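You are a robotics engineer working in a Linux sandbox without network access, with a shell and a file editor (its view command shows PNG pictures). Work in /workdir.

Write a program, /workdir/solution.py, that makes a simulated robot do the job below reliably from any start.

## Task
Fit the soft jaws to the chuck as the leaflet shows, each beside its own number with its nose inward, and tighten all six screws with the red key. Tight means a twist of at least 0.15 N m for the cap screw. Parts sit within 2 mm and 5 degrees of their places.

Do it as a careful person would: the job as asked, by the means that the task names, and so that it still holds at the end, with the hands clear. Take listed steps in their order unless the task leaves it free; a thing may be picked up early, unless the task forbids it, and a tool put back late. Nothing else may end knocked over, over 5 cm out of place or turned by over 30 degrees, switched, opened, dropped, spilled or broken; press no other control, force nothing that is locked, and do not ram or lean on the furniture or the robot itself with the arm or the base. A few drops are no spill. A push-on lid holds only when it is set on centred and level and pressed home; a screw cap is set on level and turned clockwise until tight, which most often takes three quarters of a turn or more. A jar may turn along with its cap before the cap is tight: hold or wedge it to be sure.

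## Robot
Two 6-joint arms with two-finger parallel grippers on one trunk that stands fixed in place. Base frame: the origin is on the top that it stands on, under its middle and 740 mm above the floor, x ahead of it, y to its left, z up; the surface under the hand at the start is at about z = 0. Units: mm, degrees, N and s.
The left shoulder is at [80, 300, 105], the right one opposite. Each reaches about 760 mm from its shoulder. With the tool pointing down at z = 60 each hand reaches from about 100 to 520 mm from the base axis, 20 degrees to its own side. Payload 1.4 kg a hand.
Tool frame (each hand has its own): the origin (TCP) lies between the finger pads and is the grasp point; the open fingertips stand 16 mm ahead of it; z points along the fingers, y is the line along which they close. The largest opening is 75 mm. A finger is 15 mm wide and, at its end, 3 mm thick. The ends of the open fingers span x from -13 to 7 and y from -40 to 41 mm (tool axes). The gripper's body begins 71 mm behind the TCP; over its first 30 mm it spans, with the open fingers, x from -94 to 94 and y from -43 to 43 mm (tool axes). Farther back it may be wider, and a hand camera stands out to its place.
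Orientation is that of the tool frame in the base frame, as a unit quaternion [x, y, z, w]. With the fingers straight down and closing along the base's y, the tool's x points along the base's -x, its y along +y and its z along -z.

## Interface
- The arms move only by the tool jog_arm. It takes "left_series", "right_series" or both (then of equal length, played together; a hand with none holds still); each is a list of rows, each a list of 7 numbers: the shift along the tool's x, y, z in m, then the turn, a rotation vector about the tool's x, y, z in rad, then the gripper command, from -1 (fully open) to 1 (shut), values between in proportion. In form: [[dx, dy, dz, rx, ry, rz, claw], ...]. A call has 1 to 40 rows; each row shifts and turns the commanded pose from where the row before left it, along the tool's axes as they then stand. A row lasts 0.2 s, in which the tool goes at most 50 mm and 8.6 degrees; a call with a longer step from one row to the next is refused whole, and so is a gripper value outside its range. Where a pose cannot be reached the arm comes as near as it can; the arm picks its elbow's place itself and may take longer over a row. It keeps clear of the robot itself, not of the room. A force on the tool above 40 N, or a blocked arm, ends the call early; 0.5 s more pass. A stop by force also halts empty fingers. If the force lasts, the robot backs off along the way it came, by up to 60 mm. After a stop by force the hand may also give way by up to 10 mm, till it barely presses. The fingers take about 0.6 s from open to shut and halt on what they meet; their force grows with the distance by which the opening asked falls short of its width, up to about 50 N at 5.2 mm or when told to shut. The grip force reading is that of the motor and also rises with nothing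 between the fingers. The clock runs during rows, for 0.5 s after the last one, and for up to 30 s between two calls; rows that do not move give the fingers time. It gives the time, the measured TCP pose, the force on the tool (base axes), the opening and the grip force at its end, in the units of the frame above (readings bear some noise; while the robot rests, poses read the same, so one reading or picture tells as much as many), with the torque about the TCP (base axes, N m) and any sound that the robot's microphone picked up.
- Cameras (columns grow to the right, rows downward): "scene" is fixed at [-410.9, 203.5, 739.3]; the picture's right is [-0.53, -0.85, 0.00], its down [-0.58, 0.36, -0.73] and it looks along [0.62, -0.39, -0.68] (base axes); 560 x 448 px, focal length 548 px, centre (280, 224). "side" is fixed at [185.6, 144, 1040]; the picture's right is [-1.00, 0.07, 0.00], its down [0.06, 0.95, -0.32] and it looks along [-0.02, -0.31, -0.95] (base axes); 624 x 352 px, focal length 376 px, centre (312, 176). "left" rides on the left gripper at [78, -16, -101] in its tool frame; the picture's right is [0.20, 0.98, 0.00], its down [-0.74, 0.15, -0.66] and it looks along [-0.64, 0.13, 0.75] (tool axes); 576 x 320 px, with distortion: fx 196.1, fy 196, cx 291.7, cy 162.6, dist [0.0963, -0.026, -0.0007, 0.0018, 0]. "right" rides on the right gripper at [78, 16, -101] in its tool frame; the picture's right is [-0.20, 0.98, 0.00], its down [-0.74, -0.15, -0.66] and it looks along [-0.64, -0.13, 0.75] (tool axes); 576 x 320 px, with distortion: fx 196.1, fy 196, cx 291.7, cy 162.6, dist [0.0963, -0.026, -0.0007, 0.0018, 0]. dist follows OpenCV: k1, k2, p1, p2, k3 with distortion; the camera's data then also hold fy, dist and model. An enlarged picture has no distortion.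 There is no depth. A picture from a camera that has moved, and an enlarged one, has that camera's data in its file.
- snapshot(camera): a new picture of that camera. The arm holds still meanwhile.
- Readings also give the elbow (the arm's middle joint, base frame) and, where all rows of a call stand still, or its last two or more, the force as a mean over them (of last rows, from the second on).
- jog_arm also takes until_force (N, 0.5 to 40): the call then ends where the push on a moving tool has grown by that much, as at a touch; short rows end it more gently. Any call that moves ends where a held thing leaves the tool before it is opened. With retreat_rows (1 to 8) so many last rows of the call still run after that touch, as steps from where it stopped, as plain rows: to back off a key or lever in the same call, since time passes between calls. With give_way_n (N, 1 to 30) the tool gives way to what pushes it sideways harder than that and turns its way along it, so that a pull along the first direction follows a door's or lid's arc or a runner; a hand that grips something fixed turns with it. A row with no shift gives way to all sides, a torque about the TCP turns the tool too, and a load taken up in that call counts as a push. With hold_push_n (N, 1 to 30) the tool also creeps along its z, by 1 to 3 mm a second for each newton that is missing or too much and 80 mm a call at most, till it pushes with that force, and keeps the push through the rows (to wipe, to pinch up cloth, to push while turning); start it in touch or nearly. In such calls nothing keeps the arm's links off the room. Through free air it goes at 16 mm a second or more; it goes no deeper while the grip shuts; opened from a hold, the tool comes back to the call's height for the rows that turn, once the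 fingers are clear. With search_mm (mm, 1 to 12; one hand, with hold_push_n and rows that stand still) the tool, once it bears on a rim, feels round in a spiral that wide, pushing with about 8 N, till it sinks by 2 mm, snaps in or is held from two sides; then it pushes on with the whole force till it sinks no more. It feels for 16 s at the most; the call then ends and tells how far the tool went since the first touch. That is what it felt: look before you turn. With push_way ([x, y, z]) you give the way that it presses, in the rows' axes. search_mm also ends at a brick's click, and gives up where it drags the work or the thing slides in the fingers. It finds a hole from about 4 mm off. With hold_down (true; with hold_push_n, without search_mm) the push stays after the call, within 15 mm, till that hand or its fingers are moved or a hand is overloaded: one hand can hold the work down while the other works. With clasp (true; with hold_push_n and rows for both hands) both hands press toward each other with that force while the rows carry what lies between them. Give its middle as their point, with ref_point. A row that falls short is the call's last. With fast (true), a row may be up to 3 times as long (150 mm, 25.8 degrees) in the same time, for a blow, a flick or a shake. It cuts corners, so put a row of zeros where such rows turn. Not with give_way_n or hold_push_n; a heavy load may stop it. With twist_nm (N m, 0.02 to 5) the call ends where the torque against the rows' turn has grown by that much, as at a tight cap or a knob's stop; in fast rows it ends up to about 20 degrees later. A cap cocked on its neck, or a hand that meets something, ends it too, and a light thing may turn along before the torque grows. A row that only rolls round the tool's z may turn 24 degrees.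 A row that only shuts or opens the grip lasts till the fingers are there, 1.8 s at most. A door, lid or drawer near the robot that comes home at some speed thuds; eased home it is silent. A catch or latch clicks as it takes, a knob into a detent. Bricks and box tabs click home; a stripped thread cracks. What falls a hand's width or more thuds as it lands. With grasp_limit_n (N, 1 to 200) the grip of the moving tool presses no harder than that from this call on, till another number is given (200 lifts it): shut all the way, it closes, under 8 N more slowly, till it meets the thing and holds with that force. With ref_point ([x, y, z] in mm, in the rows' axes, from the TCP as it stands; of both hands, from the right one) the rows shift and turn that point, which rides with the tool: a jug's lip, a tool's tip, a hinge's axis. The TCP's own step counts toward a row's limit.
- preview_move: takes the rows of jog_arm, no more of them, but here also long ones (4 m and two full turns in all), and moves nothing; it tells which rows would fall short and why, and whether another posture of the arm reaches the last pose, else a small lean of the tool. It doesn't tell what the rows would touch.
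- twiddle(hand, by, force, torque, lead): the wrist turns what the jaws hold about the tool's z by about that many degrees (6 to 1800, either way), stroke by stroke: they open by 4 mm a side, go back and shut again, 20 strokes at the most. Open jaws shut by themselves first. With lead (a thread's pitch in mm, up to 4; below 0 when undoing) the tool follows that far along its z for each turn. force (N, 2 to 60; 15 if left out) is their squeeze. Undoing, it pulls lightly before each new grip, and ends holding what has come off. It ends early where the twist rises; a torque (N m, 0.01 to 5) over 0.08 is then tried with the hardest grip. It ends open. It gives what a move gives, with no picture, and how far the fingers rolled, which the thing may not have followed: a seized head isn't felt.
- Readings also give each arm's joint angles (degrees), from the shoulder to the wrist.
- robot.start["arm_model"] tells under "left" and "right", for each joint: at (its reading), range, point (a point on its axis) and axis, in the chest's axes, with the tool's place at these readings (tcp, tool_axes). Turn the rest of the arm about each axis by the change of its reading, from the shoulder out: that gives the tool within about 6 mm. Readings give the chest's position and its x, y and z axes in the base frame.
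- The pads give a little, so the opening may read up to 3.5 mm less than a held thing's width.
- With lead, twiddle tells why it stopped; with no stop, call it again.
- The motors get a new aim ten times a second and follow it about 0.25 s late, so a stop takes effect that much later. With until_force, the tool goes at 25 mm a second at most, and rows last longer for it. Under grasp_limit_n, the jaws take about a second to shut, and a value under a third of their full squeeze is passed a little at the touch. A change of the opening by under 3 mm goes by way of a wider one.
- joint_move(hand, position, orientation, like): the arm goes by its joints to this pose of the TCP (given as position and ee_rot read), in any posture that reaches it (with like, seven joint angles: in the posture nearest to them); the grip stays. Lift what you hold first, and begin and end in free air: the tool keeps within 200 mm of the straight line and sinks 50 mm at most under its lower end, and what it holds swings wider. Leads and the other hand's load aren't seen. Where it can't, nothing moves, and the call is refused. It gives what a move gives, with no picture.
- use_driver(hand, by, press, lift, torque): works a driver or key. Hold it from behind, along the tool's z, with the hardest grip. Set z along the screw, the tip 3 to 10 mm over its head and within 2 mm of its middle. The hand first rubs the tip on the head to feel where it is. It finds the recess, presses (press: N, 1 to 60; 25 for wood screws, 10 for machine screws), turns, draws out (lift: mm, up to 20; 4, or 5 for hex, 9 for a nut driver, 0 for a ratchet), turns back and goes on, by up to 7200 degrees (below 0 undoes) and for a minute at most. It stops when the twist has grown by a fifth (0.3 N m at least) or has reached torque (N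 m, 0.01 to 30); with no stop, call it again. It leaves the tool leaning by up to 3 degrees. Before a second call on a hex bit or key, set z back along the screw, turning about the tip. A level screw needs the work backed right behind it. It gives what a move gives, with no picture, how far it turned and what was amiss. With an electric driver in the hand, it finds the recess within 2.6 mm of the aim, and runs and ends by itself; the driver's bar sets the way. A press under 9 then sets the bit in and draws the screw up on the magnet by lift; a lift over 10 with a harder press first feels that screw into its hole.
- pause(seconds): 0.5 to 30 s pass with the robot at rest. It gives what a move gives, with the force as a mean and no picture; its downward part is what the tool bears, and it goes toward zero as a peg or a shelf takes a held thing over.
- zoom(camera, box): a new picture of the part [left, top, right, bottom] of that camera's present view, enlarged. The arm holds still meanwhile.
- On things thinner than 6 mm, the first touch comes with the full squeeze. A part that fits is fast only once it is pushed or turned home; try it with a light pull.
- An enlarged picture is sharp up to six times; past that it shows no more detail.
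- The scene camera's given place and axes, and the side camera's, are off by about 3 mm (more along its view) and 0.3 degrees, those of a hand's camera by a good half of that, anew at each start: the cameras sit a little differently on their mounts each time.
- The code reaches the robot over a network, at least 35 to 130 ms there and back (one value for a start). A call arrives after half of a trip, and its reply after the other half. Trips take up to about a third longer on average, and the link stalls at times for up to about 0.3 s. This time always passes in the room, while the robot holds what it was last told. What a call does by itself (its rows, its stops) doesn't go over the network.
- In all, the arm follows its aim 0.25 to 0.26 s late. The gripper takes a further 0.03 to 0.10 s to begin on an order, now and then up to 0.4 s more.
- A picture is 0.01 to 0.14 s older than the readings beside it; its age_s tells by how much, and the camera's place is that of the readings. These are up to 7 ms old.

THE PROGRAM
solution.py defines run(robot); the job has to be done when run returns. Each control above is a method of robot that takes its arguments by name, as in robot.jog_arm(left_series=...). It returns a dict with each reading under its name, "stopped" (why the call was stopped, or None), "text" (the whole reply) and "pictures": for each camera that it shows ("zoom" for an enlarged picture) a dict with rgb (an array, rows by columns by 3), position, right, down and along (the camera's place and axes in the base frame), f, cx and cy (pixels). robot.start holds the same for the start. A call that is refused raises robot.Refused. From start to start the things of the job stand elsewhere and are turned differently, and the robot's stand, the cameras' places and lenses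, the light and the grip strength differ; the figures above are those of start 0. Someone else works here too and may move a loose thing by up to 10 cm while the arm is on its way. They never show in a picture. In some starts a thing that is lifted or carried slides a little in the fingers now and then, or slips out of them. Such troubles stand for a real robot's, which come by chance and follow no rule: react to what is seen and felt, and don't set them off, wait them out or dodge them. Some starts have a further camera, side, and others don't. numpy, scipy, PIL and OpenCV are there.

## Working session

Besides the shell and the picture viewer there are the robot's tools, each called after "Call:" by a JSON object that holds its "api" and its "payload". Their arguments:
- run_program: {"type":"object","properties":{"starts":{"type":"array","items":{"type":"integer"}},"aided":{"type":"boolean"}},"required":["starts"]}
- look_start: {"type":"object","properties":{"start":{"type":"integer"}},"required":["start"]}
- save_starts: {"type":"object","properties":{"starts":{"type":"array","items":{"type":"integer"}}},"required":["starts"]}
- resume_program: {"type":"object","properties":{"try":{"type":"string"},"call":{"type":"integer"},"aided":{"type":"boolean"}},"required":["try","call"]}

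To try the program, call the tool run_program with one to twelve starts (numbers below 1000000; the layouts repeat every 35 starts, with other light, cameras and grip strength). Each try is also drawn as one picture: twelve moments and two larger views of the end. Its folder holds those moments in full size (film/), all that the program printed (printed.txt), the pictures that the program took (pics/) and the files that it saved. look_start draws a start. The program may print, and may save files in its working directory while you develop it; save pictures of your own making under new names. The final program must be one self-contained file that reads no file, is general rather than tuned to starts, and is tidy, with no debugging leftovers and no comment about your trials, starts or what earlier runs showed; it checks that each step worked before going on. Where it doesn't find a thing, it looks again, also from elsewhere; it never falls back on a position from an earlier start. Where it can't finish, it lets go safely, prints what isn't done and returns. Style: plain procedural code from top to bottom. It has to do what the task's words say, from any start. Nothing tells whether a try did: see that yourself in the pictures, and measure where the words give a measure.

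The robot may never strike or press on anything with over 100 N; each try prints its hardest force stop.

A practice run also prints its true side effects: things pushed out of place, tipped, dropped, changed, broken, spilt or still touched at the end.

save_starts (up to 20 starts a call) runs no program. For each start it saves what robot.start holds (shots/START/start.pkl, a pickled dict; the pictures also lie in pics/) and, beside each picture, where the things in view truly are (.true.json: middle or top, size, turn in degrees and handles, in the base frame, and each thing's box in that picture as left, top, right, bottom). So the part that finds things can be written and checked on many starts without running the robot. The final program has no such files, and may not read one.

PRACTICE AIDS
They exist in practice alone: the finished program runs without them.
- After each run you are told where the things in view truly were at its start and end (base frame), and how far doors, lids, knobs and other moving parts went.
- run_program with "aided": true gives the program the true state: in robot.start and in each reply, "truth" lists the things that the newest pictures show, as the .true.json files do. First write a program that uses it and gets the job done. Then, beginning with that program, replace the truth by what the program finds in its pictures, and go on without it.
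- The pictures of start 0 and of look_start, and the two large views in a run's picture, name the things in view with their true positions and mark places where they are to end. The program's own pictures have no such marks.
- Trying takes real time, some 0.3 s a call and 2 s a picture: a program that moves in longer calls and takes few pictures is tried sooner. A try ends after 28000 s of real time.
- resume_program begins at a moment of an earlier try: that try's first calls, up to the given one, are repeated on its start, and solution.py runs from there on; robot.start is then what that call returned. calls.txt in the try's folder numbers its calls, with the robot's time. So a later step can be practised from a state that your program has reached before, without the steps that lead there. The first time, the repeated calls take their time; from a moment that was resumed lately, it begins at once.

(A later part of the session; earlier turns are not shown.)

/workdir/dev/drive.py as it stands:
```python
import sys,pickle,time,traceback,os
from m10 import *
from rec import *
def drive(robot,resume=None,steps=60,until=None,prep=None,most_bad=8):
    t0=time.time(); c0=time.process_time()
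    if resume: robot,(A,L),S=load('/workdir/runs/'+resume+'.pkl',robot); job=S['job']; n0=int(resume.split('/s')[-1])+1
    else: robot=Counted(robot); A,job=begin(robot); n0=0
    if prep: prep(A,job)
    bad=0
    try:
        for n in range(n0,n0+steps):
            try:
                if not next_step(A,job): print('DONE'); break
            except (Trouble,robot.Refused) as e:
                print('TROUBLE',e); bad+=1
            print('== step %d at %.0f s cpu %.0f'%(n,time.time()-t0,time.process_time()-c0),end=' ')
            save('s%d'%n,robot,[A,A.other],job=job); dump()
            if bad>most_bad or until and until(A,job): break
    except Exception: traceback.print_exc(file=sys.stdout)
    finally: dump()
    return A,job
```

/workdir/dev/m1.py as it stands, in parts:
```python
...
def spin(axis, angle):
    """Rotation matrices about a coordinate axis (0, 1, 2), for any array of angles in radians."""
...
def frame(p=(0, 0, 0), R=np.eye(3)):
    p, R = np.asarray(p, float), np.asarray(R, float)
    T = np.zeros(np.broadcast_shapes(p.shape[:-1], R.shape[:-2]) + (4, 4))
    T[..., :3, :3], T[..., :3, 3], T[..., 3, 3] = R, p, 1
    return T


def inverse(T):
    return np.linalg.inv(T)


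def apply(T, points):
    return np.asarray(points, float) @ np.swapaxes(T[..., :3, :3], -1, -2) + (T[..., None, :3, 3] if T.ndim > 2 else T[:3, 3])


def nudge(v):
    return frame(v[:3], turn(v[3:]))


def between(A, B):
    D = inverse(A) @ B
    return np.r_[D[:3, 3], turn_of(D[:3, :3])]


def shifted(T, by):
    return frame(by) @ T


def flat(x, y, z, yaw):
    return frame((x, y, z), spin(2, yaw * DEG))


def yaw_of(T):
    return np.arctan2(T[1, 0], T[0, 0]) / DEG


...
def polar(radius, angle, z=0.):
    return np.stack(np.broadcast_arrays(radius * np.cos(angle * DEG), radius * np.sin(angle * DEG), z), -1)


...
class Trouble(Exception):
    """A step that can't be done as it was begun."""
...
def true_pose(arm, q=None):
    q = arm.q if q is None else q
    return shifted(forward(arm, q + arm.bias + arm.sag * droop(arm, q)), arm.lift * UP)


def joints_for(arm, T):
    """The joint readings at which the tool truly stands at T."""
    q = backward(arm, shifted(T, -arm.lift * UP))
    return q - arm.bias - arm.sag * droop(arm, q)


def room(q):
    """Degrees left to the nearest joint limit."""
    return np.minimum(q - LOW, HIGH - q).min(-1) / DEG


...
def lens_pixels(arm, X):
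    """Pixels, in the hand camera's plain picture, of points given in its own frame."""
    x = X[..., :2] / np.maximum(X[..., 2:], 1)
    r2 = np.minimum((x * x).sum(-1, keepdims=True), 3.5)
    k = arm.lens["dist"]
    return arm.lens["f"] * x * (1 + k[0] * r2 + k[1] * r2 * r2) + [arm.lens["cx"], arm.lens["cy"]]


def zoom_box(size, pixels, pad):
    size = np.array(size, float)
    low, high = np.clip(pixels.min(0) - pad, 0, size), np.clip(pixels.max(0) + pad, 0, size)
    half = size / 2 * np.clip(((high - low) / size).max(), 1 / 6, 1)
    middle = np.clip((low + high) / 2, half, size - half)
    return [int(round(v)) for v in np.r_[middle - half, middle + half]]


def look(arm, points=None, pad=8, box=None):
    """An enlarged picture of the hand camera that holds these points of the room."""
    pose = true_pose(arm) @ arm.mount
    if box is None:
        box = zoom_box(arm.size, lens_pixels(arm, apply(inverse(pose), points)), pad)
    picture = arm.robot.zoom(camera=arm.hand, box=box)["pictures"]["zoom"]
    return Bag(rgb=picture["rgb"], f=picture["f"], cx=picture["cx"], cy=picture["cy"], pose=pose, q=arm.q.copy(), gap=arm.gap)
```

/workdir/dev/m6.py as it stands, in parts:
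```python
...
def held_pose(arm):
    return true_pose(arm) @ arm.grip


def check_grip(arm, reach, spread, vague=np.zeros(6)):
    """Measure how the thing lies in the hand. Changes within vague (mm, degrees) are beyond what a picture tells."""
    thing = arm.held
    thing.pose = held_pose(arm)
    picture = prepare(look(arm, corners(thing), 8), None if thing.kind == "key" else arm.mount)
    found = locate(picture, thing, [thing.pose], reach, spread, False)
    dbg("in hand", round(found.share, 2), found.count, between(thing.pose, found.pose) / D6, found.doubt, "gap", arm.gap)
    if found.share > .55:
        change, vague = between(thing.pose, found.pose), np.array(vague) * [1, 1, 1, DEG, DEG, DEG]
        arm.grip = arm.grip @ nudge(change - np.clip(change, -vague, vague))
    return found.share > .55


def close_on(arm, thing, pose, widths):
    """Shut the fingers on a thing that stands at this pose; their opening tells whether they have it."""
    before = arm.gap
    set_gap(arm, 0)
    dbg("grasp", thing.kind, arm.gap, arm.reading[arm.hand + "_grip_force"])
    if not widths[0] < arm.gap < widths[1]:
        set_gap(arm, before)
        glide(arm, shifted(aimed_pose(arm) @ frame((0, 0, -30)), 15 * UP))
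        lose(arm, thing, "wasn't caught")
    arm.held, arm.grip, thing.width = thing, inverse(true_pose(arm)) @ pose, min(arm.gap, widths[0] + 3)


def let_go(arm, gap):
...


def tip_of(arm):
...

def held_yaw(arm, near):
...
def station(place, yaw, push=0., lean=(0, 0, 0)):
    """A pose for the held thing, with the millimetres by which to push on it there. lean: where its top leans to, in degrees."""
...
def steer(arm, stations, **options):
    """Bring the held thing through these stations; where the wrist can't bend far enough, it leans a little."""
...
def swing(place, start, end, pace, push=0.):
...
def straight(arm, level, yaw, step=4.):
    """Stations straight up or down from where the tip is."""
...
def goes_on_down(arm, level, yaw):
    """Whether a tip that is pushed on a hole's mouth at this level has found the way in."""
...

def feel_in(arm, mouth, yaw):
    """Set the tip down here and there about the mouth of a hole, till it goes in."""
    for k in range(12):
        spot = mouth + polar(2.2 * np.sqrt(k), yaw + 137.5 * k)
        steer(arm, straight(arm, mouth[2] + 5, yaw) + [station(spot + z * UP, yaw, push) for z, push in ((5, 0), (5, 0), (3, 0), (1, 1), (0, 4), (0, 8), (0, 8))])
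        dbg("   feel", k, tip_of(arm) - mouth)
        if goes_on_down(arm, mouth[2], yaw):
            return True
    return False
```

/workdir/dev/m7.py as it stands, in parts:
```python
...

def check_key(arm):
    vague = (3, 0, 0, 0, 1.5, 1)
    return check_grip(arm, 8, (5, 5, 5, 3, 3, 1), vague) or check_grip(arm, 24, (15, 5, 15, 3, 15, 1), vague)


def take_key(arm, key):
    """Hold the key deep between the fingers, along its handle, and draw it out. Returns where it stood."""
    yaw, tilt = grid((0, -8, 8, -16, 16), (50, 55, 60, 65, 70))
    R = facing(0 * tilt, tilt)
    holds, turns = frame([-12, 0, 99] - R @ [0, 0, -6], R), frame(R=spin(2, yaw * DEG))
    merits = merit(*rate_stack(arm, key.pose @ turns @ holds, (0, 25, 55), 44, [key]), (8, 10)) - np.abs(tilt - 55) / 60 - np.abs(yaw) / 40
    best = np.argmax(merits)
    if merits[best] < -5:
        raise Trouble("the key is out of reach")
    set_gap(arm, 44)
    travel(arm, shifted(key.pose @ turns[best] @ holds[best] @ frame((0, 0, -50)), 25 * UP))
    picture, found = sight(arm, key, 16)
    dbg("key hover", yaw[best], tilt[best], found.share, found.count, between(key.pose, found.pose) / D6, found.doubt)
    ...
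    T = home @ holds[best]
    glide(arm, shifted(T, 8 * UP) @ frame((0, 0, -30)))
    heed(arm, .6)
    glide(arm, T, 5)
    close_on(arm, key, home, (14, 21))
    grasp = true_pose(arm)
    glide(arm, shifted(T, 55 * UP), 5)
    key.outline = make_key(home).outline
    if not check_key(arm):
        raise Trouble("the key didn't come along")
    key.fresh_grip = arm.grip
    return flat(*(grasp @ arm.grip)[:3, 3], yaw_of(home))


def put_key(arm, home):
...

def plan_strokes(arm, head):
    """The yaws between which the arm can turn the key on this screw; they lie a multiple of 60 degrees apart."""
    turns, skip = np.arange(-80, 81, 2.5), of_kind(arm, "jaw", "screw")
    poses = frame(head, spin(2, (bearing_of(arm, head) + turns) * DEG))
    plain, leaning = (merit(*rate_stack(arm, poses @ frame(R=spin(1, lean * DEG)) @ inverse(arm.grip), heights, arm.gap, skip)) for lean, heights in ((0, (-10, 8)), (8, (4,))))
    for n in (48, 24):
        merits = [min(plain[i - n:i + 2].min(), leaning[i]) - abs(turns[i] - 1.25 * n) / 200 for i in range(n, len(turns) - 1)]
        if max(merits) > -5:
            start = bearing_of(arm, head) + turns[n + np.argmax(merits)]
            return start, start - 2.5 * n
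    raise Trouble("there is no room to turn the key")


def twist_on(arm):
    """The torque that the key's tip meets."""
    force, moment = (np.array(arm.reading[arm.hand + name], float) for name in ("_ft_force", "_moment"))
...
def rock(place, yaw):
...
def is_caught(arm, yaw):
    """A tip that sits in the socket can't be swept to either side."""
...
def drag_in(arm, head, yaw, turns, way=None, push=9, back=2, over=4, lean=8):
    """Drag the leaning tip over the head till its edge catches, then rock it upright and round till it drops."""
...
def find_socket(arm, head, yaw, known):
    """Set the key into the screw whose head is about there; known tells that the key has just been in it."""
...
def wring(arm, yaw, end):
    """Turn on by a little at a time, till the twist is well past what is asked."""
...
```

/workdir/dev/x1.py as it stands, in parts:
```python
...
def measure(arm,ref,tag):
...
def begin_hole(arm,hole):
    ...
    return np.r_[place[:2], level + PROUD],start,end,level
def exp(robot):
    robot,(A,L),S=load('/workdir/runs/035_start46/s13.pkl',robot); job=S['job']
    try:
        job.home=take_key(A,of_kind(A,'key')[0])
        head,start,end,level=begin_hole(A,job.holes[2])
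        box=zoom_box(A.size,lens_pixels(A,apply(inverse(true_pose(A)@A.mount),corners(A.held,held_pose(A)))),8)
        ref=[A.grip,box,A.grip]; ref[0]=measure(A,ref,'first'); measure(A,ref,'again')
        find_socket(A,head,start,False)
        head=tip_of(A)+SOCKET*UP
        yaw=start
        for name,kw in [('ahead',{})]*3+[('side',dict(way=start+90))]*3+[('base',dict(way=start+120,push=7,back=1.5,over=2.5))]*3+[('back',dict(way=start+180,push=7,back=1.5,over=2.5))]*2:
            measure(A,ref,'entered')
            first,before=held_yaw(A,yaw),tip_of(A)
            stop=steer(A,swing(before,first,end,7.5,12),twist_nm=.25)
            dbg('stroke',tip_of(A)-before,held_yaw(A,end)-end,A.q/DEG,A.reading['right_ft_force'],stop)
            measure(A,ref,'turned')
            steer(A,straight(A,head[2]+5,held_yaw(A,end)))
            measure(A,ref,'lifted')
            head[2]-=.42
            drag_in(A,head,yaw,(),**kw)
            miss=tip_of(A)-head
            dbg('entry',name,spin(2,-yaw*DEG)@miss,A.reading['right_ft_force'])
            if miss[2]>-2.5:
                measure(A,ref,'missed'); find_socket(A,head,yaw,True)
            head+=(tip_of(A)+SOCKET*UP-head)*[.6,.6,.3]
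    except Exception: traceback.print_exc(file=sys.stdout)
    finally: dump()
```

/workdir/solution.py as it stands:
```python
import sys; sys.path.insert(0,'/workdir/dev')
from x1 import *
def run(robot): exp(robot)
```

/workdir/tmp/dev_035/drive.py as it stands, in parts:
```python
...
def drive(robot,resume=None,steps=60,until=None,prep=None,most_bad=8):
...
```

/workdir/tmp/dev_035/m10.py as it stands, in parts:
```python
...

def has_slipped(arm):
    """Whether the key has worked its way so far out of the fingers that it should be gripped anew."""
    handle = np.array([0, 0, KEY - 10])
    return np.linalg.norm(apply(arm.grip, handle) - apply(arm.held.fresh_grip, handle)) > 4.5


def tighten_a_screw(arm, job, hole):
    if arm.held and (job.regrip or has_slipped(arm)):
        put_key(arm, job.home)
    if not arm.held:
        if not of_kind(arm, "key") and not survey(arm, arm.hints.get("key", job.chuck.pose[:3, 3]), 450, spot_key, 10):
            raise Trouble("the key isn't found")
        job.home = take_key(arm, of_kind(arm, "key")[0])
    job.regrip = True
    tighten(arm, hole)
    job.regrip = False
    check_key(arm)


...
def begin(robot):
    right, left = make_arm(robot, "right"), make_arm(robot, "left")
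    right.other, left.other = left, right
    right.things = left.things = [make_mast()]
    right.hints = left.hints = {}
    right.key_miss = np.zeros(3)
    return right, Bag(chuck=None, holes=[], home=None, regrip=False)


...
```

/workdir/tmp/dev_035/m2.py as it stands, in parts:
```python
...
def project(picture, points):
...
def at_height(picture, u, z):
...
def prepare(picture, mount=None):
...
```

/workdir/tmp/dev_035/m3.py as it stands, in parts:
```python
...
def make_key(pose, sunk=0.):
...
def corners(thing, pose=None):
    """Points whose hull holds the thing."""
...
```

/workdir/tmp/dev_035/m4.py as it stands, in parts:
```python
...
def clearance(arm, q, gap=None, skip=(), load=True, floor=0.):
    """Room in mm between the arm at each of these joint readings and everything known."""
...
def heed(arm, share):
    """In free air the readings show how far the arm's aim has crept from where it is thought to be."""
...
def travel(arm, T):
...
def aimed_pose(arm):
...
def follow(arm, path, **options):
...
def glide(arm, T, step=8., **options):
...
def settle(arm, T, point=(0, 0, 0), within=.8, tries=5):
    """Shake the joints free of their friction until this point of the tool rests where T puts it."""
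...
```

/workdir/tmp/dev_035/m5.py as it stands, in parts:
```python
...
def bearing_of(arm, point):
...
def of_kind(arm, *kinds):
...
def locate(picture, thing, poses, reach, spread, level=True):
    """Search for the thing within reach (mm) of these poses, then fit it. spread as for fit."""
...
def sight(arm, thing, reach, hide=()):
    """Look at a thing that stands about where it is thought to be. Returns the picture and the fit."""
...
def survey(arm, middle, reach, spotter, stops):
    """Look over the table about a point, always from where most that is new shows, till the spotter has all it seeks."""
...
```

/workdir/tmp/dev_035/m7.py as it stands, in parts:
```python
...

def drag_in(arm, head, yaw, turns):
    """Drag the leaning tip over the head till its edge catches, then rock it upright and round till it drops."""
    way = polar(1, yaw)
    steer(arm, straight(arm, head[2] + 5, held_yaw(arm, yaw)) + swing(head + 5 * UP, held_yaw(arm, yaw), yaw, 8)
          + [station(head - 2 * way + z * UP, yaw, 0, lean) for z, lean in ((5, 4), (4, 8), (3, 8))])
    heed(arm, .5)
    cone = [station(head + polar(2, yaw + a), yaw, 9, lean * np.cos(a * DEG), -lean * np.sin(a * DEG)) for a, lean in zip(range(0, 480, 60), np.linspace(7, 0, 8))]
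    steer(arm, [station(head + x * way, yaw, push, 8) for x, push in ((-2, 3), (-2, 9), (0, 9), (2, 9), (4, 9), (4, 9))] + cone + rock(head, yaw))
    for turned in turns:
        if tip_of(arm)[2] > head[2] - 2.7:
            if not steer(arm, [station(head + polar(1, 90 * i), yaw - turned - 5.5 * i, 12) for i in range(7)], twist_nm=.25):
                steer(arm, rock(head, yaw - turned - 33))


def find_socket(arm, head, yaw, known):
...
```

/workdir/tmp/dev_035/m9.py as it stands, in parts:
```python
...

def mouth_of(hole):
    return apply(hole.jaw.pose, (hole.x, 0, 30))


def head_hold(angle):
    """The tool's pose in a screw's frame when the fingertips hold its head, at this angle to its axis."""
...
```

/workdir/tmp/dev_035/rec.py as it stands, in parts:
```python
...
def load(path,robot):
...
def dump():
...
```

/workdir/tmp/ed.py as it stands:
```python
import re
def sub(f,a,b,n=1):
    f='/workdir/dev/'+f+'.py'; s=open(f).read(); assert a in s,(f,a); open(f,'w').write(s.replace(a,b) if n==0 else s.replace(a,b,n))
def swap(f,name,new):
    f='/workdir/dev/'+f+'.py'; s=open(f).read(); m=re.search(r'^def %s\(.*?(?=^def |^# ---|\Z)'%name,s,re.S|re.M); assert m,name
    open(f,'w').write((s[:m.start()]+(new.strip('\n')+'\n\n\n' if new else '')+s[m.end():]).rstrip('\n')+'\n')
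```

```bash
cd /workdir; cat runs/037_start46/dbg.txt | cut -c1-130
```

```text
key hover 0.0 55.0 0.9607843137254902 98 [ 4.76  3.39 -5.27 -0.91  0.52 -0.39] [1.22 0.18 0.25 0.12 0.24 0.13]
grasp key 17.3 55.0
in hand 0.88 75 [-0.61 -1.08 -1.7  -1.11  3.27  0.15] [0.73 0.15 0.21 0.16 0.73 0.37] gap 17.3
in hand 0.8 69 [ 0.49  0.03  0.08  0.01  0.16 -0.34] [0.81 0.16 0.24 0.17 0.88 0.43] gap 17.2
first    0.88 handle [ 3.4  -0.37  0.13  0.23  1.06  0.12] tip [ 1.57  0.06 -0.22]
again    0.88 handle [ 0.43 -0.05  0.09 -0.    0.35  0.15] tip [-0.18  0.   -0.03]
   entry 0 0 [-1.68  1.71 -0.71] -66
   entry 0 2.5 [0.25 2.93 0.49] -66
   entry 0 -2.5 [-1.57  0.72 -3.86] -34
      hold [-1.6  0.7  0.3] 1.8
entered  0.81 handle [ 1.06 -0.36 -0.01  0.68  1.58  0.47] tip [-1.68  0.96 -0.51]
stroke [-2.44  1.73  0.48] 0.20554080581845824 [ 83.96 -12.22 108.84  84.02  58.48  91.54] [-1.3, -1.0, 4.0] None
turned   0.86 handle [-0.35 -0.15 -0.18  0.72  1.57  0.18] tip [-3.06  1.16 -0.68]
lifted   0.88 handle [-0.3  -0.18 -0.2   0.76  1.59  0.06] tip [-3.05  1.16 -0.71]
entry ahead [ 0.36 -0.24 -4.72] [-1.3, 0.8, 0.2]
entered  0.88 handle [-1.22  0.02 -0.64  0.64  0.59 -0.12] tip [-2.25  1.09 -0.83]
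stroke [-2.19  1.29  1.15] 0.48258496347955315 [ 83.88 -12.5  109.1   83.5   58.49  90.9 ] [-0.5, -0.5, 4.8] None
turned   0.89 handle [-0.45 -0.22 -0.46  0.87  2.    0.1 ] tip [-3.91  1.32 -1.09]
lifted   0.95 handle [-0.49 -0.23 -0.45  0.9   2.06  0.03] tip [-4.05  1.33 -1.09]
entry ahead [ 0.16 -0.25 -4.44] [-0.8, 1.5, -1.0]
entered  0.89 handle [-2.07  0.18 -0.89  0.62  0.97 -0.16] tip [-3.74  1.2  -1.21]
stroke [-1.34  0.78  1.34] 0.3773217414747023 [ 83.77 -12.61 109.28  83.35  58.64  90.88] [0.4, -0.5, 2.4] None
turned   0.89 handle [-1.59 -0.04 -0.85  0.81  1.85 -0.03] tip [-4.8   1.36 -1.43]
lifted   0.90 handle [-1.21 -0.12 -0.81  0.84  2.1   0.05] tip [-4.86  1.35 -1.46]
entry ahead [ 1.37 -0.57 -3.82] [-1.4, 0.5, -0.7]
entered  0.88 handle [-2.34  0.17 -1.26  0.63  0.87 -0.16] tip [-3.84  1.21 -1.55]
stroke [-1.06  0.01  1.16] 0.459479516040318 [ 83.95 -12.14 109.02  83.6   58.85  91.06] [-0.2, -1.5, 3.2] None
turned   0.90 handle [-1.76 -0.08 -1.15  0.89  2.13 -0.02] tip [-5.45  1.45 -1.81]
lifted   0.95 handle [-1.49 -0.12 -1.11  0.86  2.35  0.09] tip [-5.57  1.41 -1.84]
entry side [ 0.92 -0.01 -3.72] [-1.3, 1.3, 0.8]
entered  0.88 handle [-3.11  0.27 -1.64  0.54  0.68 -0.08] tip [-4.28  1.18 -1.87]
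stroke [ 0.31 -0.65  1.01] 0.8767047697276382 [ 84.09 -12.62 109.67  82.93  59.27  90.55] [-0.5, -0.6, 5.2] None
turned   0.90 handle [-2.76  0.07 -1.48  0.81  1.89 -0.09] tip [-6.04  1.44 -2.08]
lifted   0.91 handle [-2.01 -0.09 -1.41  0.86  2.43  0.07] tip [-6.22  1.42 -2.16]
entry side [ 0.97 -0.16 -3.36] [-1.6, 1.8, -0.9]
entered  0.89 handle [-3.14  0.2  -1.92  0.59  1.15 -0.03] tip [-5.13  1.21 -2.29]
stroke [ 0.51 -0.94  0.99] 0.6656091942716387 [ 84.07 -12.48 109.54  83.1   59.26  90.89] [0.3, 0.0, 4.1] None
turned   0.94 handle [-2.97  0.05 -1.78  0.84  2.27 -0.06] tip [-6.9   1.48 -2.48]
lifted   0.90 handle [-2.62 -0.03 -1.75  0.87  2.49 -0.  ] tip [-6.93  1.47 -2.52]
entry side [-0.26 -2.67  1.19] [-1.5, 0.8, 4.2]
missed   0.90 handle [-3.76  0.28 -2.3   0.54  1.05 -0.1 ] tip [-5.58  1.18 -2.65]
   entry 0 0 [ 1.11  0.21 -3.11] 0
entered  0.91 handle [-3.95  0.3  -2.28  0.55  1.02 -0.12] tip [-5.72  1.22 -2.62]
stroke [ 1.97 -1.89  1.03] 0.10766864975499857 [ 83.98 -11.81 109.06  83.88  59.42  91.76] [0.9, -1.0, 2.1] None
turned   0.93 handle [-3.38  0.05 -2.1   0.83  2.39 -0.05] tip [-7.53  1.48 -2.84]
lifted   0.94 handle [-3.33  0.05 -2.09  0.83  2.55 -0.01] tip [-7.76  1.48 -2.87]
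entry base [ 0.89 -0.14 -3.24] [-0.6, 1.3, 0.8]
entered  0.89 handle [-4.51  0.37 -2.62  0.54  1.13 -0.16] tip [-6.47  1.25 -2.99]
stroke [ 2.44 -3.02  0.83] 0.3163490694503821 [ 83.86 -11.79 109.14  83.62  59.44  91.15] [0.4, -0.7, 1.5] None
turned   0.91 handle [-3.9   0.09 -2.41  0.85  2.6  -0.13] tip [-8.41  1.52 -3.21]
lifted   0.93 handle [-4.04  0.12 -2.42  0.84  2.56 -0.16] tip [-8.47  1.52 -3.21]
entry base [ 0.92 -0.26 -3.29] [-0.9, 1.0, -0.1]
entered  0.93 handle [-4.8   0.37 -2.91  0.55  1.36 -0.2 ] tip [-7.15  1.26 -3.36]
stroke [ 3.08 -4.05  1.04] -0.03338090695592655 [ 83.86 -11.17 108.72  84.32  59.61  91.8 ] [1.1, -1.9, 1.5] None
turned   0.92 handle [-3.88  0.02 -2.71  0.89  2.97 -0.08] tip [-9.04  1.55 -3.61]
lifted   0.94 handle [-4.29  0.11 -2.73  0.87  2.81 -0.18] tip [-9.17  1.57 -3.58]
entry base [ 1.06 -0.07 -3.19] [-1.7, 1.9, 0.2]
entered  0.90 handle [-5.15  0.36 -3.19  0.57  1.67 -0.17] tip [-8.04  1.29 -3.73]
stroke [ 3.72 -3.93  0.97] 0.1366410781361651 [ 83.79 -11.24 108.8   83.9   59.61  91.37] [2.5, -1.4, 0.0] None
turned   0.92 handle [-4.27  0.04 -2.98  0.89  3.13 -0.12] tip [-9.7   1.55 -3.92]
lifted   0.92 handle [-4.24  0.05 -2.99  0.87  3.22 -0.05] tip [-9.83  1.54 -3.94]
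entry back [ 1.23  0.15 -3.18] [-2.0, 2.2, 0.8]
entered  0.91 handle [-5.25  0.34 -3.4   0.58  2.28 -0.08] tip [-9.2   1.32 -4.11]
stroke [ 4.57 -4.59  0.76] -0.0006309567173445885 [ 84.1  -11.06 108.93  84.24  60.01  92.21] [1.2, 0.1, 3.2] None
turned   0.91 handle [-4.48  0.01 -3.29  0.89  3.46 -0.03] tip [-10.5    1.55  -4.31]
lifted   0.95 handle [-4.37 -0.01 -3.27  0.91  3.56  0.02] tip [-10.55   1.59  -4.31]
entry back [ 0.96 -0.56 -2.98] [0.2, 1.1, 1.4]
```

```bash
cd /workdir; python - <<'E'
import sys; sys.path.insert(0,'tmp')
from ed import *
sub('m7','def take_key(arm, key):','def take_key(arm, key, where=(0, 0, -6)):')
sub('m7','R @ [0, 0, -6]','R @ np.array(where)')
E
cat >> dev/x1.py <<'E'
def phases(A,ref,head,yaw,push=9,back=2,over=4,lean=8,way=None):
    arm=A; way=yaw if way is None else way; along = polar(1, way)
    steer(arm, straight(arm, head[2] + 5, held_yaw(arm, yaw)) + swing(head + 5 * UP, held_yaw(arm, yaw), yaw, 8)
          + [station(head - back * along + z * UP, yaw, 0, s * lean * along) for z, s in ((5, .5), (4, 1), (3, 1))])
    heed(arm, .5); measure(A,ref,'above')
    cone = [station(head + polar(2, way + a), yaw, push, polar(s, way + a)) for a, s in zip(range(0, 480, 60), np.linspace(lean - 1, 0, 8))]
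    steer(arm, [station(head + x * along, yaw, p, lean * along) for x, p in ((-back, 3), (-back, push), (0, push), (over / 2, push), (over, push), (over, push))])
    measure(A,ref,'dragged'); dbg('     ',spin(2,-yaw*DEG)@(tip_of(A)-head),A.reading['right_ft_force'])
    steer(arm,cone); measure(A,ref,'coned'); dbg('     ',spin(2,-yaw*DEG)@(tip_of(A)-head),A.reading['right_ft_force'])
    steer(arm,rock(head, yaw)); measure(A,ref,'rocked'); dbg('     ',spin(2,-yaw*DEG)@(tip_of(A)-head),A.reading['right_ft_force'])
def exp2(robot):
    robot,(A,L),S=load('/workdir/runs/035_start46/s13.pkl',robot); job=S['job']
    try:
      for where,h in (((-8,0,-8),2),((0,0,-6),4)):
        job.home=take_key(A,of_kind(A,'key')[0],where)
        head,start,end,level=begin_hole(A,job.holes[h])
        box=zoom_box(A.size,lens_pixels(A,apply(inverse(true_pose(A)@A.mount),corners(A.held,held_pose(A)))),8)
        ref=[A.grip,box,A.grip]; ref[0]=measure(A,ref,'first')
        find_socket(A,head,start,False)
        head=tip_of(A)+SOCKET*UP
        yaw=start
        for k in range(6 if h==2 else 2):
            first,before=held_yaw(A,yaw),tip_of(A)
            stop=steer(A,swing(before,first,end,7.5,12),twist_nm=.25)
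            head[2]-=.42
            if k<2: phases(A,ref,head,yaw)
            else: drag_in(A,head,yaw,()); measure(A,ref,'entered')
            miss=tip_of(A)-head
            dbg('entry',spin(2,-yaw*DEG)@miss)
            if miss[2]>-2.5: find_socket(A,head,yaw,True)
            head+=(tip_of(A)+SOCKET*UP-head)*[.6,.6,.6]
        steer(A,straight(A,level+20,held_yaw(A,yaw)))
        put_key(A,job.home)
    except Exception: traceback.print_exc(file=sys.stdout)
    finally: dump()
E
sed -i 's/exp(robot)/exp2(robot)/' solution.py
```

```text
(no output)
```

Call:
{"api": "resume_program", "payload": {"try": "035_start46", "call": 505}}

```text
start 46: the program ran to its end; ended at 745 s after 69 calls; force stops 0; side effects: ch key is still touched; picture: runs/038_start46/film.png
truly, at the start (base frame, mm): soft jaw middle [92.0, 101.0, 15.0], turned 137.0 degrees; soft jaw middle [-73.0, 142.0, 15.0], turned -127.0 degrees; soft jaw middle [106.0, -39.0, 15.0], turned 31.0 degrees; cap screw middle [238.0, -201.0, 24.0], turned 102.0 degrees; cap screw middle [267.0, -266.0, 18.0], turned 113.0 degrees; cap screw middle [333.0, -386.0, 18.0], turned 1.0 degrees; cap screw middle [382.0, -219.0, 24.0], turned 45.0 degrees; cap screw middle [414.0, -251.0, 24.0], turned 45.0 degrees; cap screw middle [445.0, -283.0, 24.0], turned 45.0 degrees; t-handle hex key middle [544.0, -332.0, 65.0], turned -45.0 degrees; chuck leaflet middle [431.0, 55.0, 133.0], turned -41.0 degrees; g clamp middle [127.0, 523.0, 13.0], turned -60.0 degrees
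truly, at the end (base frame, mm): soft jaw middle [277.0, -77.0, 77.0], turned 45.0 degrees; soft jaw middle [199.0, -98.0, 77.0], turned 165.0 degrees; soft jaw middle [256.0, -155.0, 77.0], turned -75.0 degrees; cap screw middle [262.0, -175.0, 81.0], turned 98.0 degrees; cap screw middle [274.0, -80.0, 81.0], turned 159.0 degrees; cap screw middle [255.0, -150.0, 81.0], turned 39.0 degrees; cap screw middle [203.0, -99.0, 81.0], turned -170.0 degrees; cap screw middle [292.0, -62.0, 81.0], turned 69.0 degrees; cap screw middle [178.0, -92.0, 81.0], turned 14.0 degrees; t-handle hex key middle [204.0, -99.0, 166.0], turned 47.0 degrees; g clamp middle [127.0, 523.0, 13.0], turned -60.0 degrees; chuck leaflet middle [431.0, 55.0, 133.0], turned -41.0 degrees
Traceback (most recent call last):
  File "/workdir/dev/x1.py", line 77, in exp2
    if miss[2]>-2.5: find_socket(A,head,yaw,True)
                     ~~~~~~~~~~~^^^^^^^^^^^^^^^^^
  File "/workdir/dev/m7.py", line 121, in find_socket
    raise Trouble("the key doesn't find a screw's socket")
m1.Trouble: the key doesn't find a screw's socket
```

```bash
cd /workdir; cat runs/038_start46/dbg.txt | cut -c1-110
```

```text
key hover 0.0 55.0 0.9469026548672567 107 [ 5.22  3.13 -4.97 -0.72  0.04 -0.48] [1.22 0.19 0.22 0.12 0.4  0.13
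grasp key 17.2 55.0
in hand 0.86 73 [ 0.87 -1.01 -1.52 -1.67  2.87  0.62] [0.67 0.15 0.17 0.18 0.7  0.44] gap 17.2
in hand 0.6 51 [ 3.46 -0.22 -0.14 -0.79  1.13  0.77] [1.25 0.21 0.2  0.21 0.77 0.58] gap 17.2
first    0.73 handle [ 5.19 -1.83  0.58  1.3   1.38  0.28] tip [2.8  0.51 0.16]
   entry 0 0 [-1.89  0.21 -0.42] -67
   entry 0 2.5 [1.3  2.42 0.83] -66
   entry 0 -2.5 [-2.18 -1.77 -3.67] -66
      hold [-1.9  1.5  0.1] 2.5
above    0.82 handle [14.17 -1.57  1.38  1.62  4.97  1.04] tip [5.49 1.53 0.07]
dragged  0.82 handle [18.45 -2.27  1.74  1.6   5.63  1.94] tip [8.59 1.02 0.3 ]
      [-0.    0.93 -0.57] [2.4, -0.1, 4.8]
coned    0.80 handle [24.19 -3.1   2.61  1.77  7.18  2.52] tip [11.59  0.58  0.95]
      [-0.22  0.14 -0.63] [1.6, 0.9, 3.2]
rocked   0.81 handle [26.75 -3.95  3.02  2.07  8.09  3.89] tip [12.47  0.54  1.28]
      [ 0.42  0.67 -0.79] [0.2, -0.5, 4.5]
entry [ 0.42  0.67 -0.79]
   entry 0 0 [ 0.23  0.73 -0.65] 0
   entry 0 0 [-0.46  1.94 -0.27] -66
   entry 1 2 [ 0.03  2.76 -0.64] -66
   entry 1 -2 [ 0.85 -1.12 -1.53] -66
   entry 2 0 [ 1.06 -0.92 -1.4 ] -66
```

```bash
cd /workdir; sed -i 's/(((-8,0,-8),2),((0,0,-6),4))/(((0,0,-6),2),((-3,0,-1),4))/; s/range(6 if h==2 else 2)/range(3 if h==2 else 7)/; s/if k<2: phases/if h==2: phases/' dev/x1.py
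```

```text
(no output)
```

Call:
{"api": "resume_program", "payload": {"try": "035_start46", "call": 505}}

```text
start 46: the program ran to its end; ended at 751 s after 81 calls; force stops 0; side effects: ch key is still touched; picture: runs/039_start46/film.png
truly, at the start (base frame, mm): soft jaw middle [92.0, 101.0, 15.0], turned 137.0 degrees; soft jaw middle [-73.0, 142.0, 15.0], turned -127.0 degrees; soft jaw middle [106.0, -39.0, 15.0], turned 31.0 degrees; cap screw middle [238.0, -201.0, 24.0], turned 102.0 degrees; cap screw middle [267.0, -266.0, 18.0], turned 113.0 degrees; cap screw middle [333.0, -386.0, 18.0], turned 1.0 degrees; cap screw middle [382.0, -219.0, 24.0], turned 45.0 degrees; cap screw middle [414.0, -251.0, 24.0], turned 45.0 degrees; cap screw middle [445.0, -283.0, 24.0], turned 45.0 degrees; t-handle hex key middle [544.0, -332.0, 65.0], turned -45.0 degrees; chuck leaflet middle [431.0, 55.0, 133.0], turned -41.0 degrees; g clamp middle [127.0, 523.0, 13.0], turned -60.0 degrees
truly, at the end (base frame, mm): soft jaw middle [277.0, -77.0, 77.0], turned 45.0 degrees; soft jaw middle [199.0, -98.0, 77.0], turned 165.0 degrees; soft jaw middle [256.0, -155.0, 77.0], turned -75.0 degrees; cap screw middle [262.0, -175.0, 81.0], turned 98.0 degrees; cap screw middle [274.0, -80.0, 81.0], turned 159.0 degrees; cap screw middle [255.0, -150.0, 81.0], turned 39.0 degrees; cap screw middle [203.0, -99.0, 80.0], turned -5.0 degrees; cap screw middle [292.0, -62.0, 81.0], turned 69.0 degrees; cap screw middle [178.0, -92.0, 81.0], turned 14.0 degrees; t-handle hex key middle [550.0, -328.0, 117.0], turned -45.0 degrees; g clamp middle [127.0, 523.0, 13.0], turned -60.0 degrees; wooden mallet middle [841.0, -177.0, 30.0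], turned -39.0 degrees; chuck leaflet middle [431.0, 55.0, 133.0], turned -41.0 degrees
Traceback (most recent call last):
  File "/workdir/dev/x1.py", line 80, in exp2
    put_key(A,job.home)
    ~~~~~~~^^^^^^^^^^^^
  File "/workdir/dev/m7.py", line 51, in put_key
    raise Trouble("the key doesn't find its holder")
m1.Trouble: the key doesn't find its holder
```

```bash
cd /workdir; cat runs/039_start46/dbg.txt | cut -c1-110
```

```text
key hover 0.0 55.0 0.9655172413793104 112 [ 4.39  3.83 -5.14 -0.9   0.48 -0.25] [1.14 0.17 0.23 0.11 0.24 0.12
grasp key 17.3 54.8
in hand 0.87 74 [-0.14 -1.42 -1.92 -1.01  2.96  0.08] [0.72 0.15 0.21 0.15 0.72 0.37] gap 17.3
in hand 0.82 70 [ 1.18  0.01  0.04  0.02  0.26 -0.35] [0.8  0.15 0.24 0.17 0.88 0.42] gap 17.2
first    0.85 handle [ 2.5  -0.07  0.07  0.13  0.38 -0.23] tip [ 1.84  0.08 -0.06]
   entry 0 0 [-2.17  2.2  -0.92] -66
   entry 0 2.5 [1.92 2.55 0.71] -66
   entry 0 -2.5 [-2.39  1.64 -4.38] -66
      hold [-2.   1.3 -0. ] 2.4
above    0.88 handle [ 0.27 -0.16 -0.26  0.63  2.13  0.31] tip [-3.42  1.03 -0.93]
dragged  0.88 handle [ 0.14 -0.11 -0.21  0.6   2.31  0.36] tip [-3.87  1.04 -0.93]
      [ 0.46 -1.46 -3.84] [1.8, 0.4, 1.6]
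coned    0.90 handle [ 0.59 -0.22 -0.35  0.59  1.79  0.42] tip [-2.52  0.95 -0.92]
      [-0.41 -1.17 -4.68] [1.5, 2.1, -0.1]
rocked   0.86 handle [-0.03 -0.12 -0.48  0.57  1.16  0.21] tip [-2.04  0.93 -0.86]
      [-0.67 -1.23 -4.84] [-2.1, 0.8, 0.1]
entry [-0.67 -1.23 -4.84]
above    0.92 handle [-0.23 -0.11 -0.59  0.62  2.28  0.39] tip [-4.18  1.09 -1.3 ]
dragged  0.87 handle [-0.66 -0.03 -0.63  0.59  1.97  0.27] tip [-4.08  1.08 -1.26]
      [ 2.03 -0.52 -2.42] [0.8, 0.2, 1.6]
coned    0.89 handle [-0.14 -0.16 -0.7   0.61  1.83  0.37] tip [-3.32  1.01 -1.28]
      [ 0.58 -0.44 -3.96] [1.2, 2.1, 1.5]
rocked   0.87 handle [-1.06 -0.01 -0.86  0.56  1.02  0.05] tip [-2.83  0.99 -1.2 ]
      [ 0.82 -0.84 -4.27] [-1.7, 0.4, 0.3]
entry [ 0.82 -0.84 -4.27]
above    0.93 handle [-0.9  -0.06 -0.91  0.7   2.69  0.26] tip [-5.56  1.24 -1.73]
dragged  0.88 handle [-0.88 -0.05 -0.87  0.66  2.62  0.35] tip [-5.43  1.2  -1.68]
      [ 1.75 -0.54 -2.31] [0.7, -0.1, 0.4]
coned    0.89 handle [-1.42  0.01 -1.16  0.53  1.22  0.19] tip [-3.54  1.   -1.56]
      [ 0.8  -0.03 -3.59] [1.4, 2.4, 1.6]
rocked   0.87 handle [-1.75  0.06 -1.2   0.52  0.93  0.08] tip [-3.35  0.98 -1.5 ]
      [ 1.1  -0.29 -3.86] [-1.9, 1.1, 0.3]
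entry [ 1.1  -0.29 -3.86]
in hand 0.9 74 [-3.8   1.36 -1.64  0.8   2.7   0.13] [0.7  0.15 0.2  0.15 0.73 0.36] gap 17.2
   feel 0 [ 0.66  0.21 -1.44]
   feel 1 [ 0.49  0.95 -0.77]
   feel 2 [ 0.27 -0.32 -2.07]
   feel 3 [5.85 2.3  4.23]
   feel 4 [-0.25  2.62  4.72]
   feel 5 [ 2.   -3.91  3.35]
   feel 6 [4.16 4.37 4.37]
   feel 7 [-1.05 -0.99  3.96]
   feel 8 [ 7.94 -2.88  4.41]
   feel 9 [0.86 4.93 4.44]
   feel 10 [ 2.1  -6.04  4.24]
   feel 11 [9.57 3.24 4.74]
```

```bash
cd /workdir; python - <<'E'
import sys; sys.path.insert(0,'tmp')
from ed import *
swap('m6','check_grip','''
def check_grip(arm, reach, spread, vague=np.zeros(6)):
    """Measure how the thing lies in the hand. Changes within vague (mm, degrees) are left out, and kept as its doubt."""
    thing = arm.held
    thing.pose = held_pose(arm) @ nudge(arm.skew)
    picture = prepare(look(arm, corners(thing), 8), None if thing.kind == "key" else arm.mount)
    found = locate(picture, thing, [thing.pose], reach, spread, False)
    dbg("in hand", round(found.share, 2), found.count, between(thing.pose, found.pose) / D6, "gap", arm.gap)
    if found.share > .55:
        change, vague = between(thing.pose, found.pose), np.array(vague) * [1, 1, 1, DEG, DEG, DEG]
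        thing.doubt = np.clip(change, -vague, vague)
        arm.grip = arm.grip @ nudge(change - thing.doubt)
    return found.share > .55
''')
sub('m6','''    arm.held, arm.grip, thing.width = thing, inverse(true_pose(arm)) @ pose, min(arm.gap, widths[0] + 3)
''','''    arm.held, arm.grip, arm.skew, thing.width = thing, inverse(true_pose(arm)) @ pose, np.zeros(6), min(arm.gap, widths[0] + 3)
''')
swap('m6','feel_in','')
swap('m7','check_key','''
def check_key(arm, vague=(0, 0, 0, 0, 2.5, 1.5)):
    return check_grip(arm, 4, (5, 5, 5, 3, 3, 1), vague) or check_grip(arm, 24, (15, 5, 15, 3, 15, 1), vague)
''')
sub('m7','def take_key(arm, key, where=(0, 0, -6)):','def take_key(arm, key):')
sub('m7','R @ np.array(where)','R @ [0, 0, -6]')
sub('m7','''    if not check_key(arm):
        raise Trouble("the key didn't come along")
    key.fresh_grip = arm.grip
''','''    if not check_key(arm, (3, 0, 0, 0, 3, 1)):
        raise Trouble("the key didn't come along")
    key.fresh_grip, arm.skew = arm.grip, key.doubt
''')
swap('m7','put_key','''
def feel_in(arm, mouth, yaw):
    """Set the tip down here and there about the mouth of a hole, till it goes in."""
    for k in range(24):
        spot = mouth + spin(2, yaw * DEG) @ (polar(np.sqrt(k), 137.5 * k) * [1.6, 1.1, 0])
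        steer(arm, straight(arm, mouth[2] + 5, yaw) + [station(spot + z * UP, yaw, push) for z, push in ((5, 0), (5, 0), (3, 0), (1, 1), (0, 4), (-1, 8), (-2, 8), (-2, 8))])
        dbg("   feel", k, spin(2, -yaw * DEG) @ (tip_of(arm) - mouth))
        if goes_on_down(arm, mouth[2], yaw):
            return True
    return False


def put_key(arm, home):
    key, yaw, foot = arm.held, yaw_of(home), home[:3, 3]
    travel(arm, shifted(home, 55 * UP) @ inverse(arm.grip))
    check_key(arm)
    settle(arm, shifted(home, 46 * UP) @ inverse(arm.grip), arm.grip[:3, 3])
    if not feel_in(arm, foot + 40 * UP, yaw):
        steer(arm, straight(arm, foot[2] + 55, yaw))
        raise Trouble("the key doesn't find its holder")
    steer(arm, straight(arm, foot[2] + .5, yaw))
    dbg("key down", tip_of(arm) - foot)
    if tip_of(arm)[2] > foot[2] + 12:
        steer(arm, straight(arm, foot[2] + 55, yaw))
        raise Trouble("the key sticks in its holder")
    key.outline = make_key(home, 36).outline
    let_go(arm, 44)
    glide(arm, shifted(aimed_pose(arm) @ frame((0, 0, -50)), 25 * UP))
''')
swap('m7','plan_strokes','''
def plan_strokes(arm, head):
    """The yaws between which the arm can turn the key on this screw; at the end it may lean a little."""
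    yaws = bearing_of(arm, head) + np.arange(-80, 81)
    poses = frame(head, spin(2, yaws * DEG)) @ inverse(arm.grip)
    spare = room(joints_for(arm, poses))
    free = clearance(arm, joints_for(arm, shifted(poses, -8 * UP)), None, of_kind(arm, "jaw", "screw"), False)
    for n in (120, 70):
        merits = [min(spare[i] + .5, spare[i - n:i].min() + 2.5, free[i - n:i + 1].min() - 3) for i in range(n, len(yaws))]
        dbg("plan strokes", n, max(merits))
        if max(merits) > 0:
            start = yaws[n + np.argmax(np.minimum(merits, 9) - np.abs(np.arange(len(merits)) - len(merits) / 2) / 100)]
            return start, start - n
    raise Trouble("there is no room to turn the key")
''')
swap('m7','drag_in','''
def drag_in(arm, head, yaw, turns):
    """Drag the leaning tip over the head till its edge catches, then rock it upright and round till it drops."""
    way = polar(1, yaw)
    steer(arm, straight(arm, head[2] + 5, held_yaw(arm, yaw)) + swing(head + 5 * UP, held_yaw(arm, yaw), yaw, 8)
          + [station(head - 2 * way + z * UP, yaw, 0, lean * way) for z, lean in ((5, 4), (4, 8), (3, 8))])
    heed(arm, .5)
    cone = [station(head + polar(2, yaw + a), yaw, 9, polar(lean, yaw + a)) for a, lean in zip(range(0, 480, 60), np.linspace(7, 0, 8))]
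    steer(arm, [station(head + x * way, yaw, push, 8 * way) for x, push in ((-2, 3), (-2, 9), (0, 9), (2, 9), (4, 9), (4, 9))] + cone + rock(head, yaw))
    for turned in turns:
        if tip_of(arm)[2] > head[2] - 2.7:
            if not steer(arm, [station(head + polar(1, 90 * i), yaw - turned - 5.5 * i, 12) for i in range(7)], twist_nm=.25):
                steer(arm, rock(head, yaw - turned - 33))
''')
swap('m7','find_socket','''
def find_socket(arm, head, yaw, start, known):
    """Set the key into the screw whose head is about there; known tells that the key has just been in it at this yaw."""
    spots = [(0, 0)] * (1 + known) + [(-2.5, 0), (2.5, 0), (0, 2), (0, -2)] + [(-3, 3), (3, -3), (3, 3), (-3, -3)] * (not known)
    for k, (ahead, aside) in enumerate(spots):
        yaw, turns = (yaw, ()) if known and k == 0 else (start, (0, 33))
        drag_in(arm, head + polar(ahead, yaw) + polar(aside, yaw + 90), yaw, turns)
        miss = tip_of(arm) - head
        off, deep = np.hypot(*miss[:2]), abs(miss[2] + SOCKET) < (1.8 if known else 2.2)
        dbg("   entry", ahead, aside, spin(2, -yaw * DEG) @ miss, round(held_yaw(arm, yaw) - yaw))
        if deep and (known and off < 3 or off < (5 if known else 8) and is_caught(arm, held_yaw(arm, yaw))):
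            return
        steer(arm, straight(arm, head[2] + 6, held_yaw(arm, yaw)))
        check_key(arm)
    steer(arm, straight(arm, head[2] + 15, held_yaw(arm, yaw)))
    raise Trouble("the key doesn't find a screw's socket")


def has_crept(arm, limit):
    """Whether the key has worked its way that far out of its place between the fingers."""
    handle = np.array([0, 0, KEY - 10])
    crept = apply(inverse(arm.held.fresh_grip) @ arm.grip, handle) - handle
    dbg("      crept", crept)
    return np.linalg.norm(crept * [.5, 1, 1]) > limit


def grip_anew(arm, yaw):
    """While the key stands in a socket, open the fingers and shut them at the right place again."""
    key, skew = arm.held, arm.skew
    steer(arm, [station(tip_of(arm), yaw)] * 2)
    pose = flat(*tip_of(arm), yaw)
    let_go(arm, 28)
    follow(arm, [np.clip(joints_for(arm, pose @ inverse(key.fresh_grip)), LOW, HIGH)] * 2)
    close_on(arm, key, pose, (14, 21))
    arm.skew = skew
    check_key(arm)
''')
swap('m7','tighten','''
def find_head(arm, hole, yaw):
    """Where the screw's hole is for the key's tip: a touch on the jaw's nose gives the height, a picture the rest."""
    top = hole.jaw.pose @ frame((0, 0, 30))
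    nose, place = apply(top, (27, 0, 0)), apply(top, (hole.x, 0, 0))
    travel(arm, flat(*nose + 22 * UP, yaw - 8) @ inverse(arm.grip))
    check_key(arm)
    steer(arm, [station(nose + z * UP, yaw, push) for z, push in ((18, 0), (14, 0), (10, 0), (6, 0), (3, 1), (1, 4), (0, 9), (0, 9))])
    level = tip_of(arm)[2]
    steer(arm, straight(arm, level + 16, yaw) + [station([*(nose + (place - nose) * s)[:2], level + 16], yaw) for s in (.25, .5, .75, 1)])
    if abs(level - nose[2]) > 8:
        raise Trouble("the key doesn't meet the jaw")
    arm.held.pose = held_pose(arm)
    picture, found = sight(arm, hole.jaw, 5, of_kind(arm, "screw", "key"))
    seen = at_height(picture, project(picture, apply(found.pose, (hole.x, 0, 30))), level)
    dbg("head", round(found.share, 2), found.count, "level", round(level - nose[2], 1), spin(2, -yaw * DEG) @ (seen - place), arm.key_miss)
    return seen if found.share > .6 and found.count > 30 and np.linalg.norm(seen - place) < 11 else np.r_[place[:2], level]


def tighten(arm, hole):
    """Turn one screw down in strokes till it is tight."""
    start, end = plan_strokes(arm, mouth_of(hole) + PROUD * UP)
    place, yaw = find_head(arm, hole, start), start
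    head = place + polar(arm.key_miss, start, PROUD - min(hole.turned * PITCH / 360, 5))
    for stroke in range(40):
        find_socket(arm, head, yaw, start, stroke > 0)
        first, before = held_yaw(arm, yaw), tip_of(arm)
        head += (before + SOCKET * UP - head) * (.4 if stroke else [1, 1, .7])
        if stroke == 1:
            arm.key_miss += .6 * ((head - place) @ polar(1, start) - arm.key_miss)
        stop = first - end > 10 and steer(arm, swing(before, first, end, 7.5, 12), twist_nm=.25)
        last = held_yaw(arm, yaw)
        hole.turned += first - last
        head[2] -= (first - last) * PITCH / 360
        dbg("   stroke", round(hole.turned), tip_of(arm) - before, round(head[2] - place[2], 1), round(last - end), round(twist_on(arm), 2), bool(stop))
        hole.tight = bool(stop) and wring(arm, last, end)
        check_key(arm)
        if has_crept(arm, 2.5) and abs(tip_of(arm)[2] + SOCKET - head[2]) < 1.8 and is_caught(arm, held_yaw(arm, yaw)):
            grip_anew(arm, held_yaw(arm, yaw))
        if hole.tight or hole.turned > 2600:
            break
        yaw = last + 60 * ((start - last + 3) // 60)
    steer(arm, straight(arm, place[2] + 20, held_yaw(arm, yaw)))
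    if not hole.tight:
        raise Trouble("a screw doesn't get tight")
''')
swap('m9','mouth_of','')
sub('m7','def check_key(','''def mouth_of(hole):
    return apply(hole.jaw.pose, (hole.x, 0, 30))


def check_key(''')
swap('m10','has_slipped','')
swap('m10','tighten_a_screw','''
def tighten_a_screw(arm, job, hole):
    if arm.held and has_crept(arm, 6):
        put_key(arm, job.home)
    if not arm.held:
        if not of_kind(arm, "key") and not survey(arm, arm.hints.get("key", job.chuck.pose[:3, 3]), 450, spot_key, 10):
            raise Trouble("the key isn't found")
        job.home = take_key(arm, of_kind(arm, "key")[0])
    tighten(arm, hole)
''')
sub('m10','right.key_miss = np.zeros(3)','right.key_miss = 0.')
sub('m10',', regrip=False','')
E
cat > solution.py <<'E'
import sys; sys.path.insert(0,'/workdir/dev')
from drive import *
def prep(A,job):
    A.key_miss=0.; job.holes[:]=job.holes[3:]+job.holes[:3]
def run(robot): drive(robot,'035_start46/s13',2,prep=prep)
E
```

```text
(no output)
```

Call:
{"api": "resume_program", "payload": {"try": "035_start46", "call": 505}}

```text
start 46: the program ran to its end; ended at 815 s after 90 calls; force stops 0; side effects: ch key is still touched; picture: runs/040_start46/film.png
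truly, at the start (base frame, mm): soft jaw middle [92.0, 101.0, 15.0], turned 137.0 degrees; soft jaw middle [-73.0, 142.0, 15.0], turned -127.0 degrees; soft jaw middle [106.0, -39.0, 15.0], turned 31.0 degrees; cap screw middle [238.0, -201.0, 24.0], turned 102.0 degrees; cap screw middle [267.0, -266.0, 18.0], turned 113.0 degrees; cap screw middle [333.0, -386.0, 18.0], turned 1.0 degrees; cap screw middle [382.0, -219.0, 24.0], turned 45.0 degrees; cap screw middle [414.0, -251.0, 24.0], turned 45.0 degrees; cap screw middle [445.0, -283.0, 24.0], turned 45.0 degrees; t-handle hex key middle [544.0, -332.0, 65.0], turned -45.0 degrees; chuck leaflet middle [431.0, 55.0, 133.0], turned -41.0 degrees; g clamp middle [127.0, 523.0, 13.0], turned -60.0 degrees
truly, at the end (base frame, mm): soft jaw middle [277.0, -77.0, 77.0], turned 45.0 degrees; soft jaw middle [199.0, -98.0, 77.0], turned 165.0 degrees; soft jaw middle [256.0, -155.0, 77.0], turned -75.0 degrees; cap screw middle [262.0, -175.0, 81.0], turned 98.0 degrees; cap screw middle [274.0, -80.0, 81.0], turned 159.0 degrees; cap screw middle [255.0, -150.0, 81.0], turned 39.0 degrees; cap screw middle [203.0, -99.0, 81.0], turned 72.0 degrees; cap screw middle [292.0, -62.0, 81.0], turned 69.0 degrees; cap screw middle [178.0, -92.0, 76.0], turned -3.0 degrees; t-handle hex key middle [177.0, -90.0, 165.0], turned 114.0 degrees; g clamp middle [127.0, 523.0, 13.0], turned -60.0 degrees; chuck leaflet middle [431.0, 55.0, 133.0], turned -41.0 degrees
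TROUBLE the key can't be brought there
== step 14 at 19 s cpu 0 CHECKPOINT s14 call 516
== step 15 at 256 s cpu 2 CHECKPOINT s15 call 595
```

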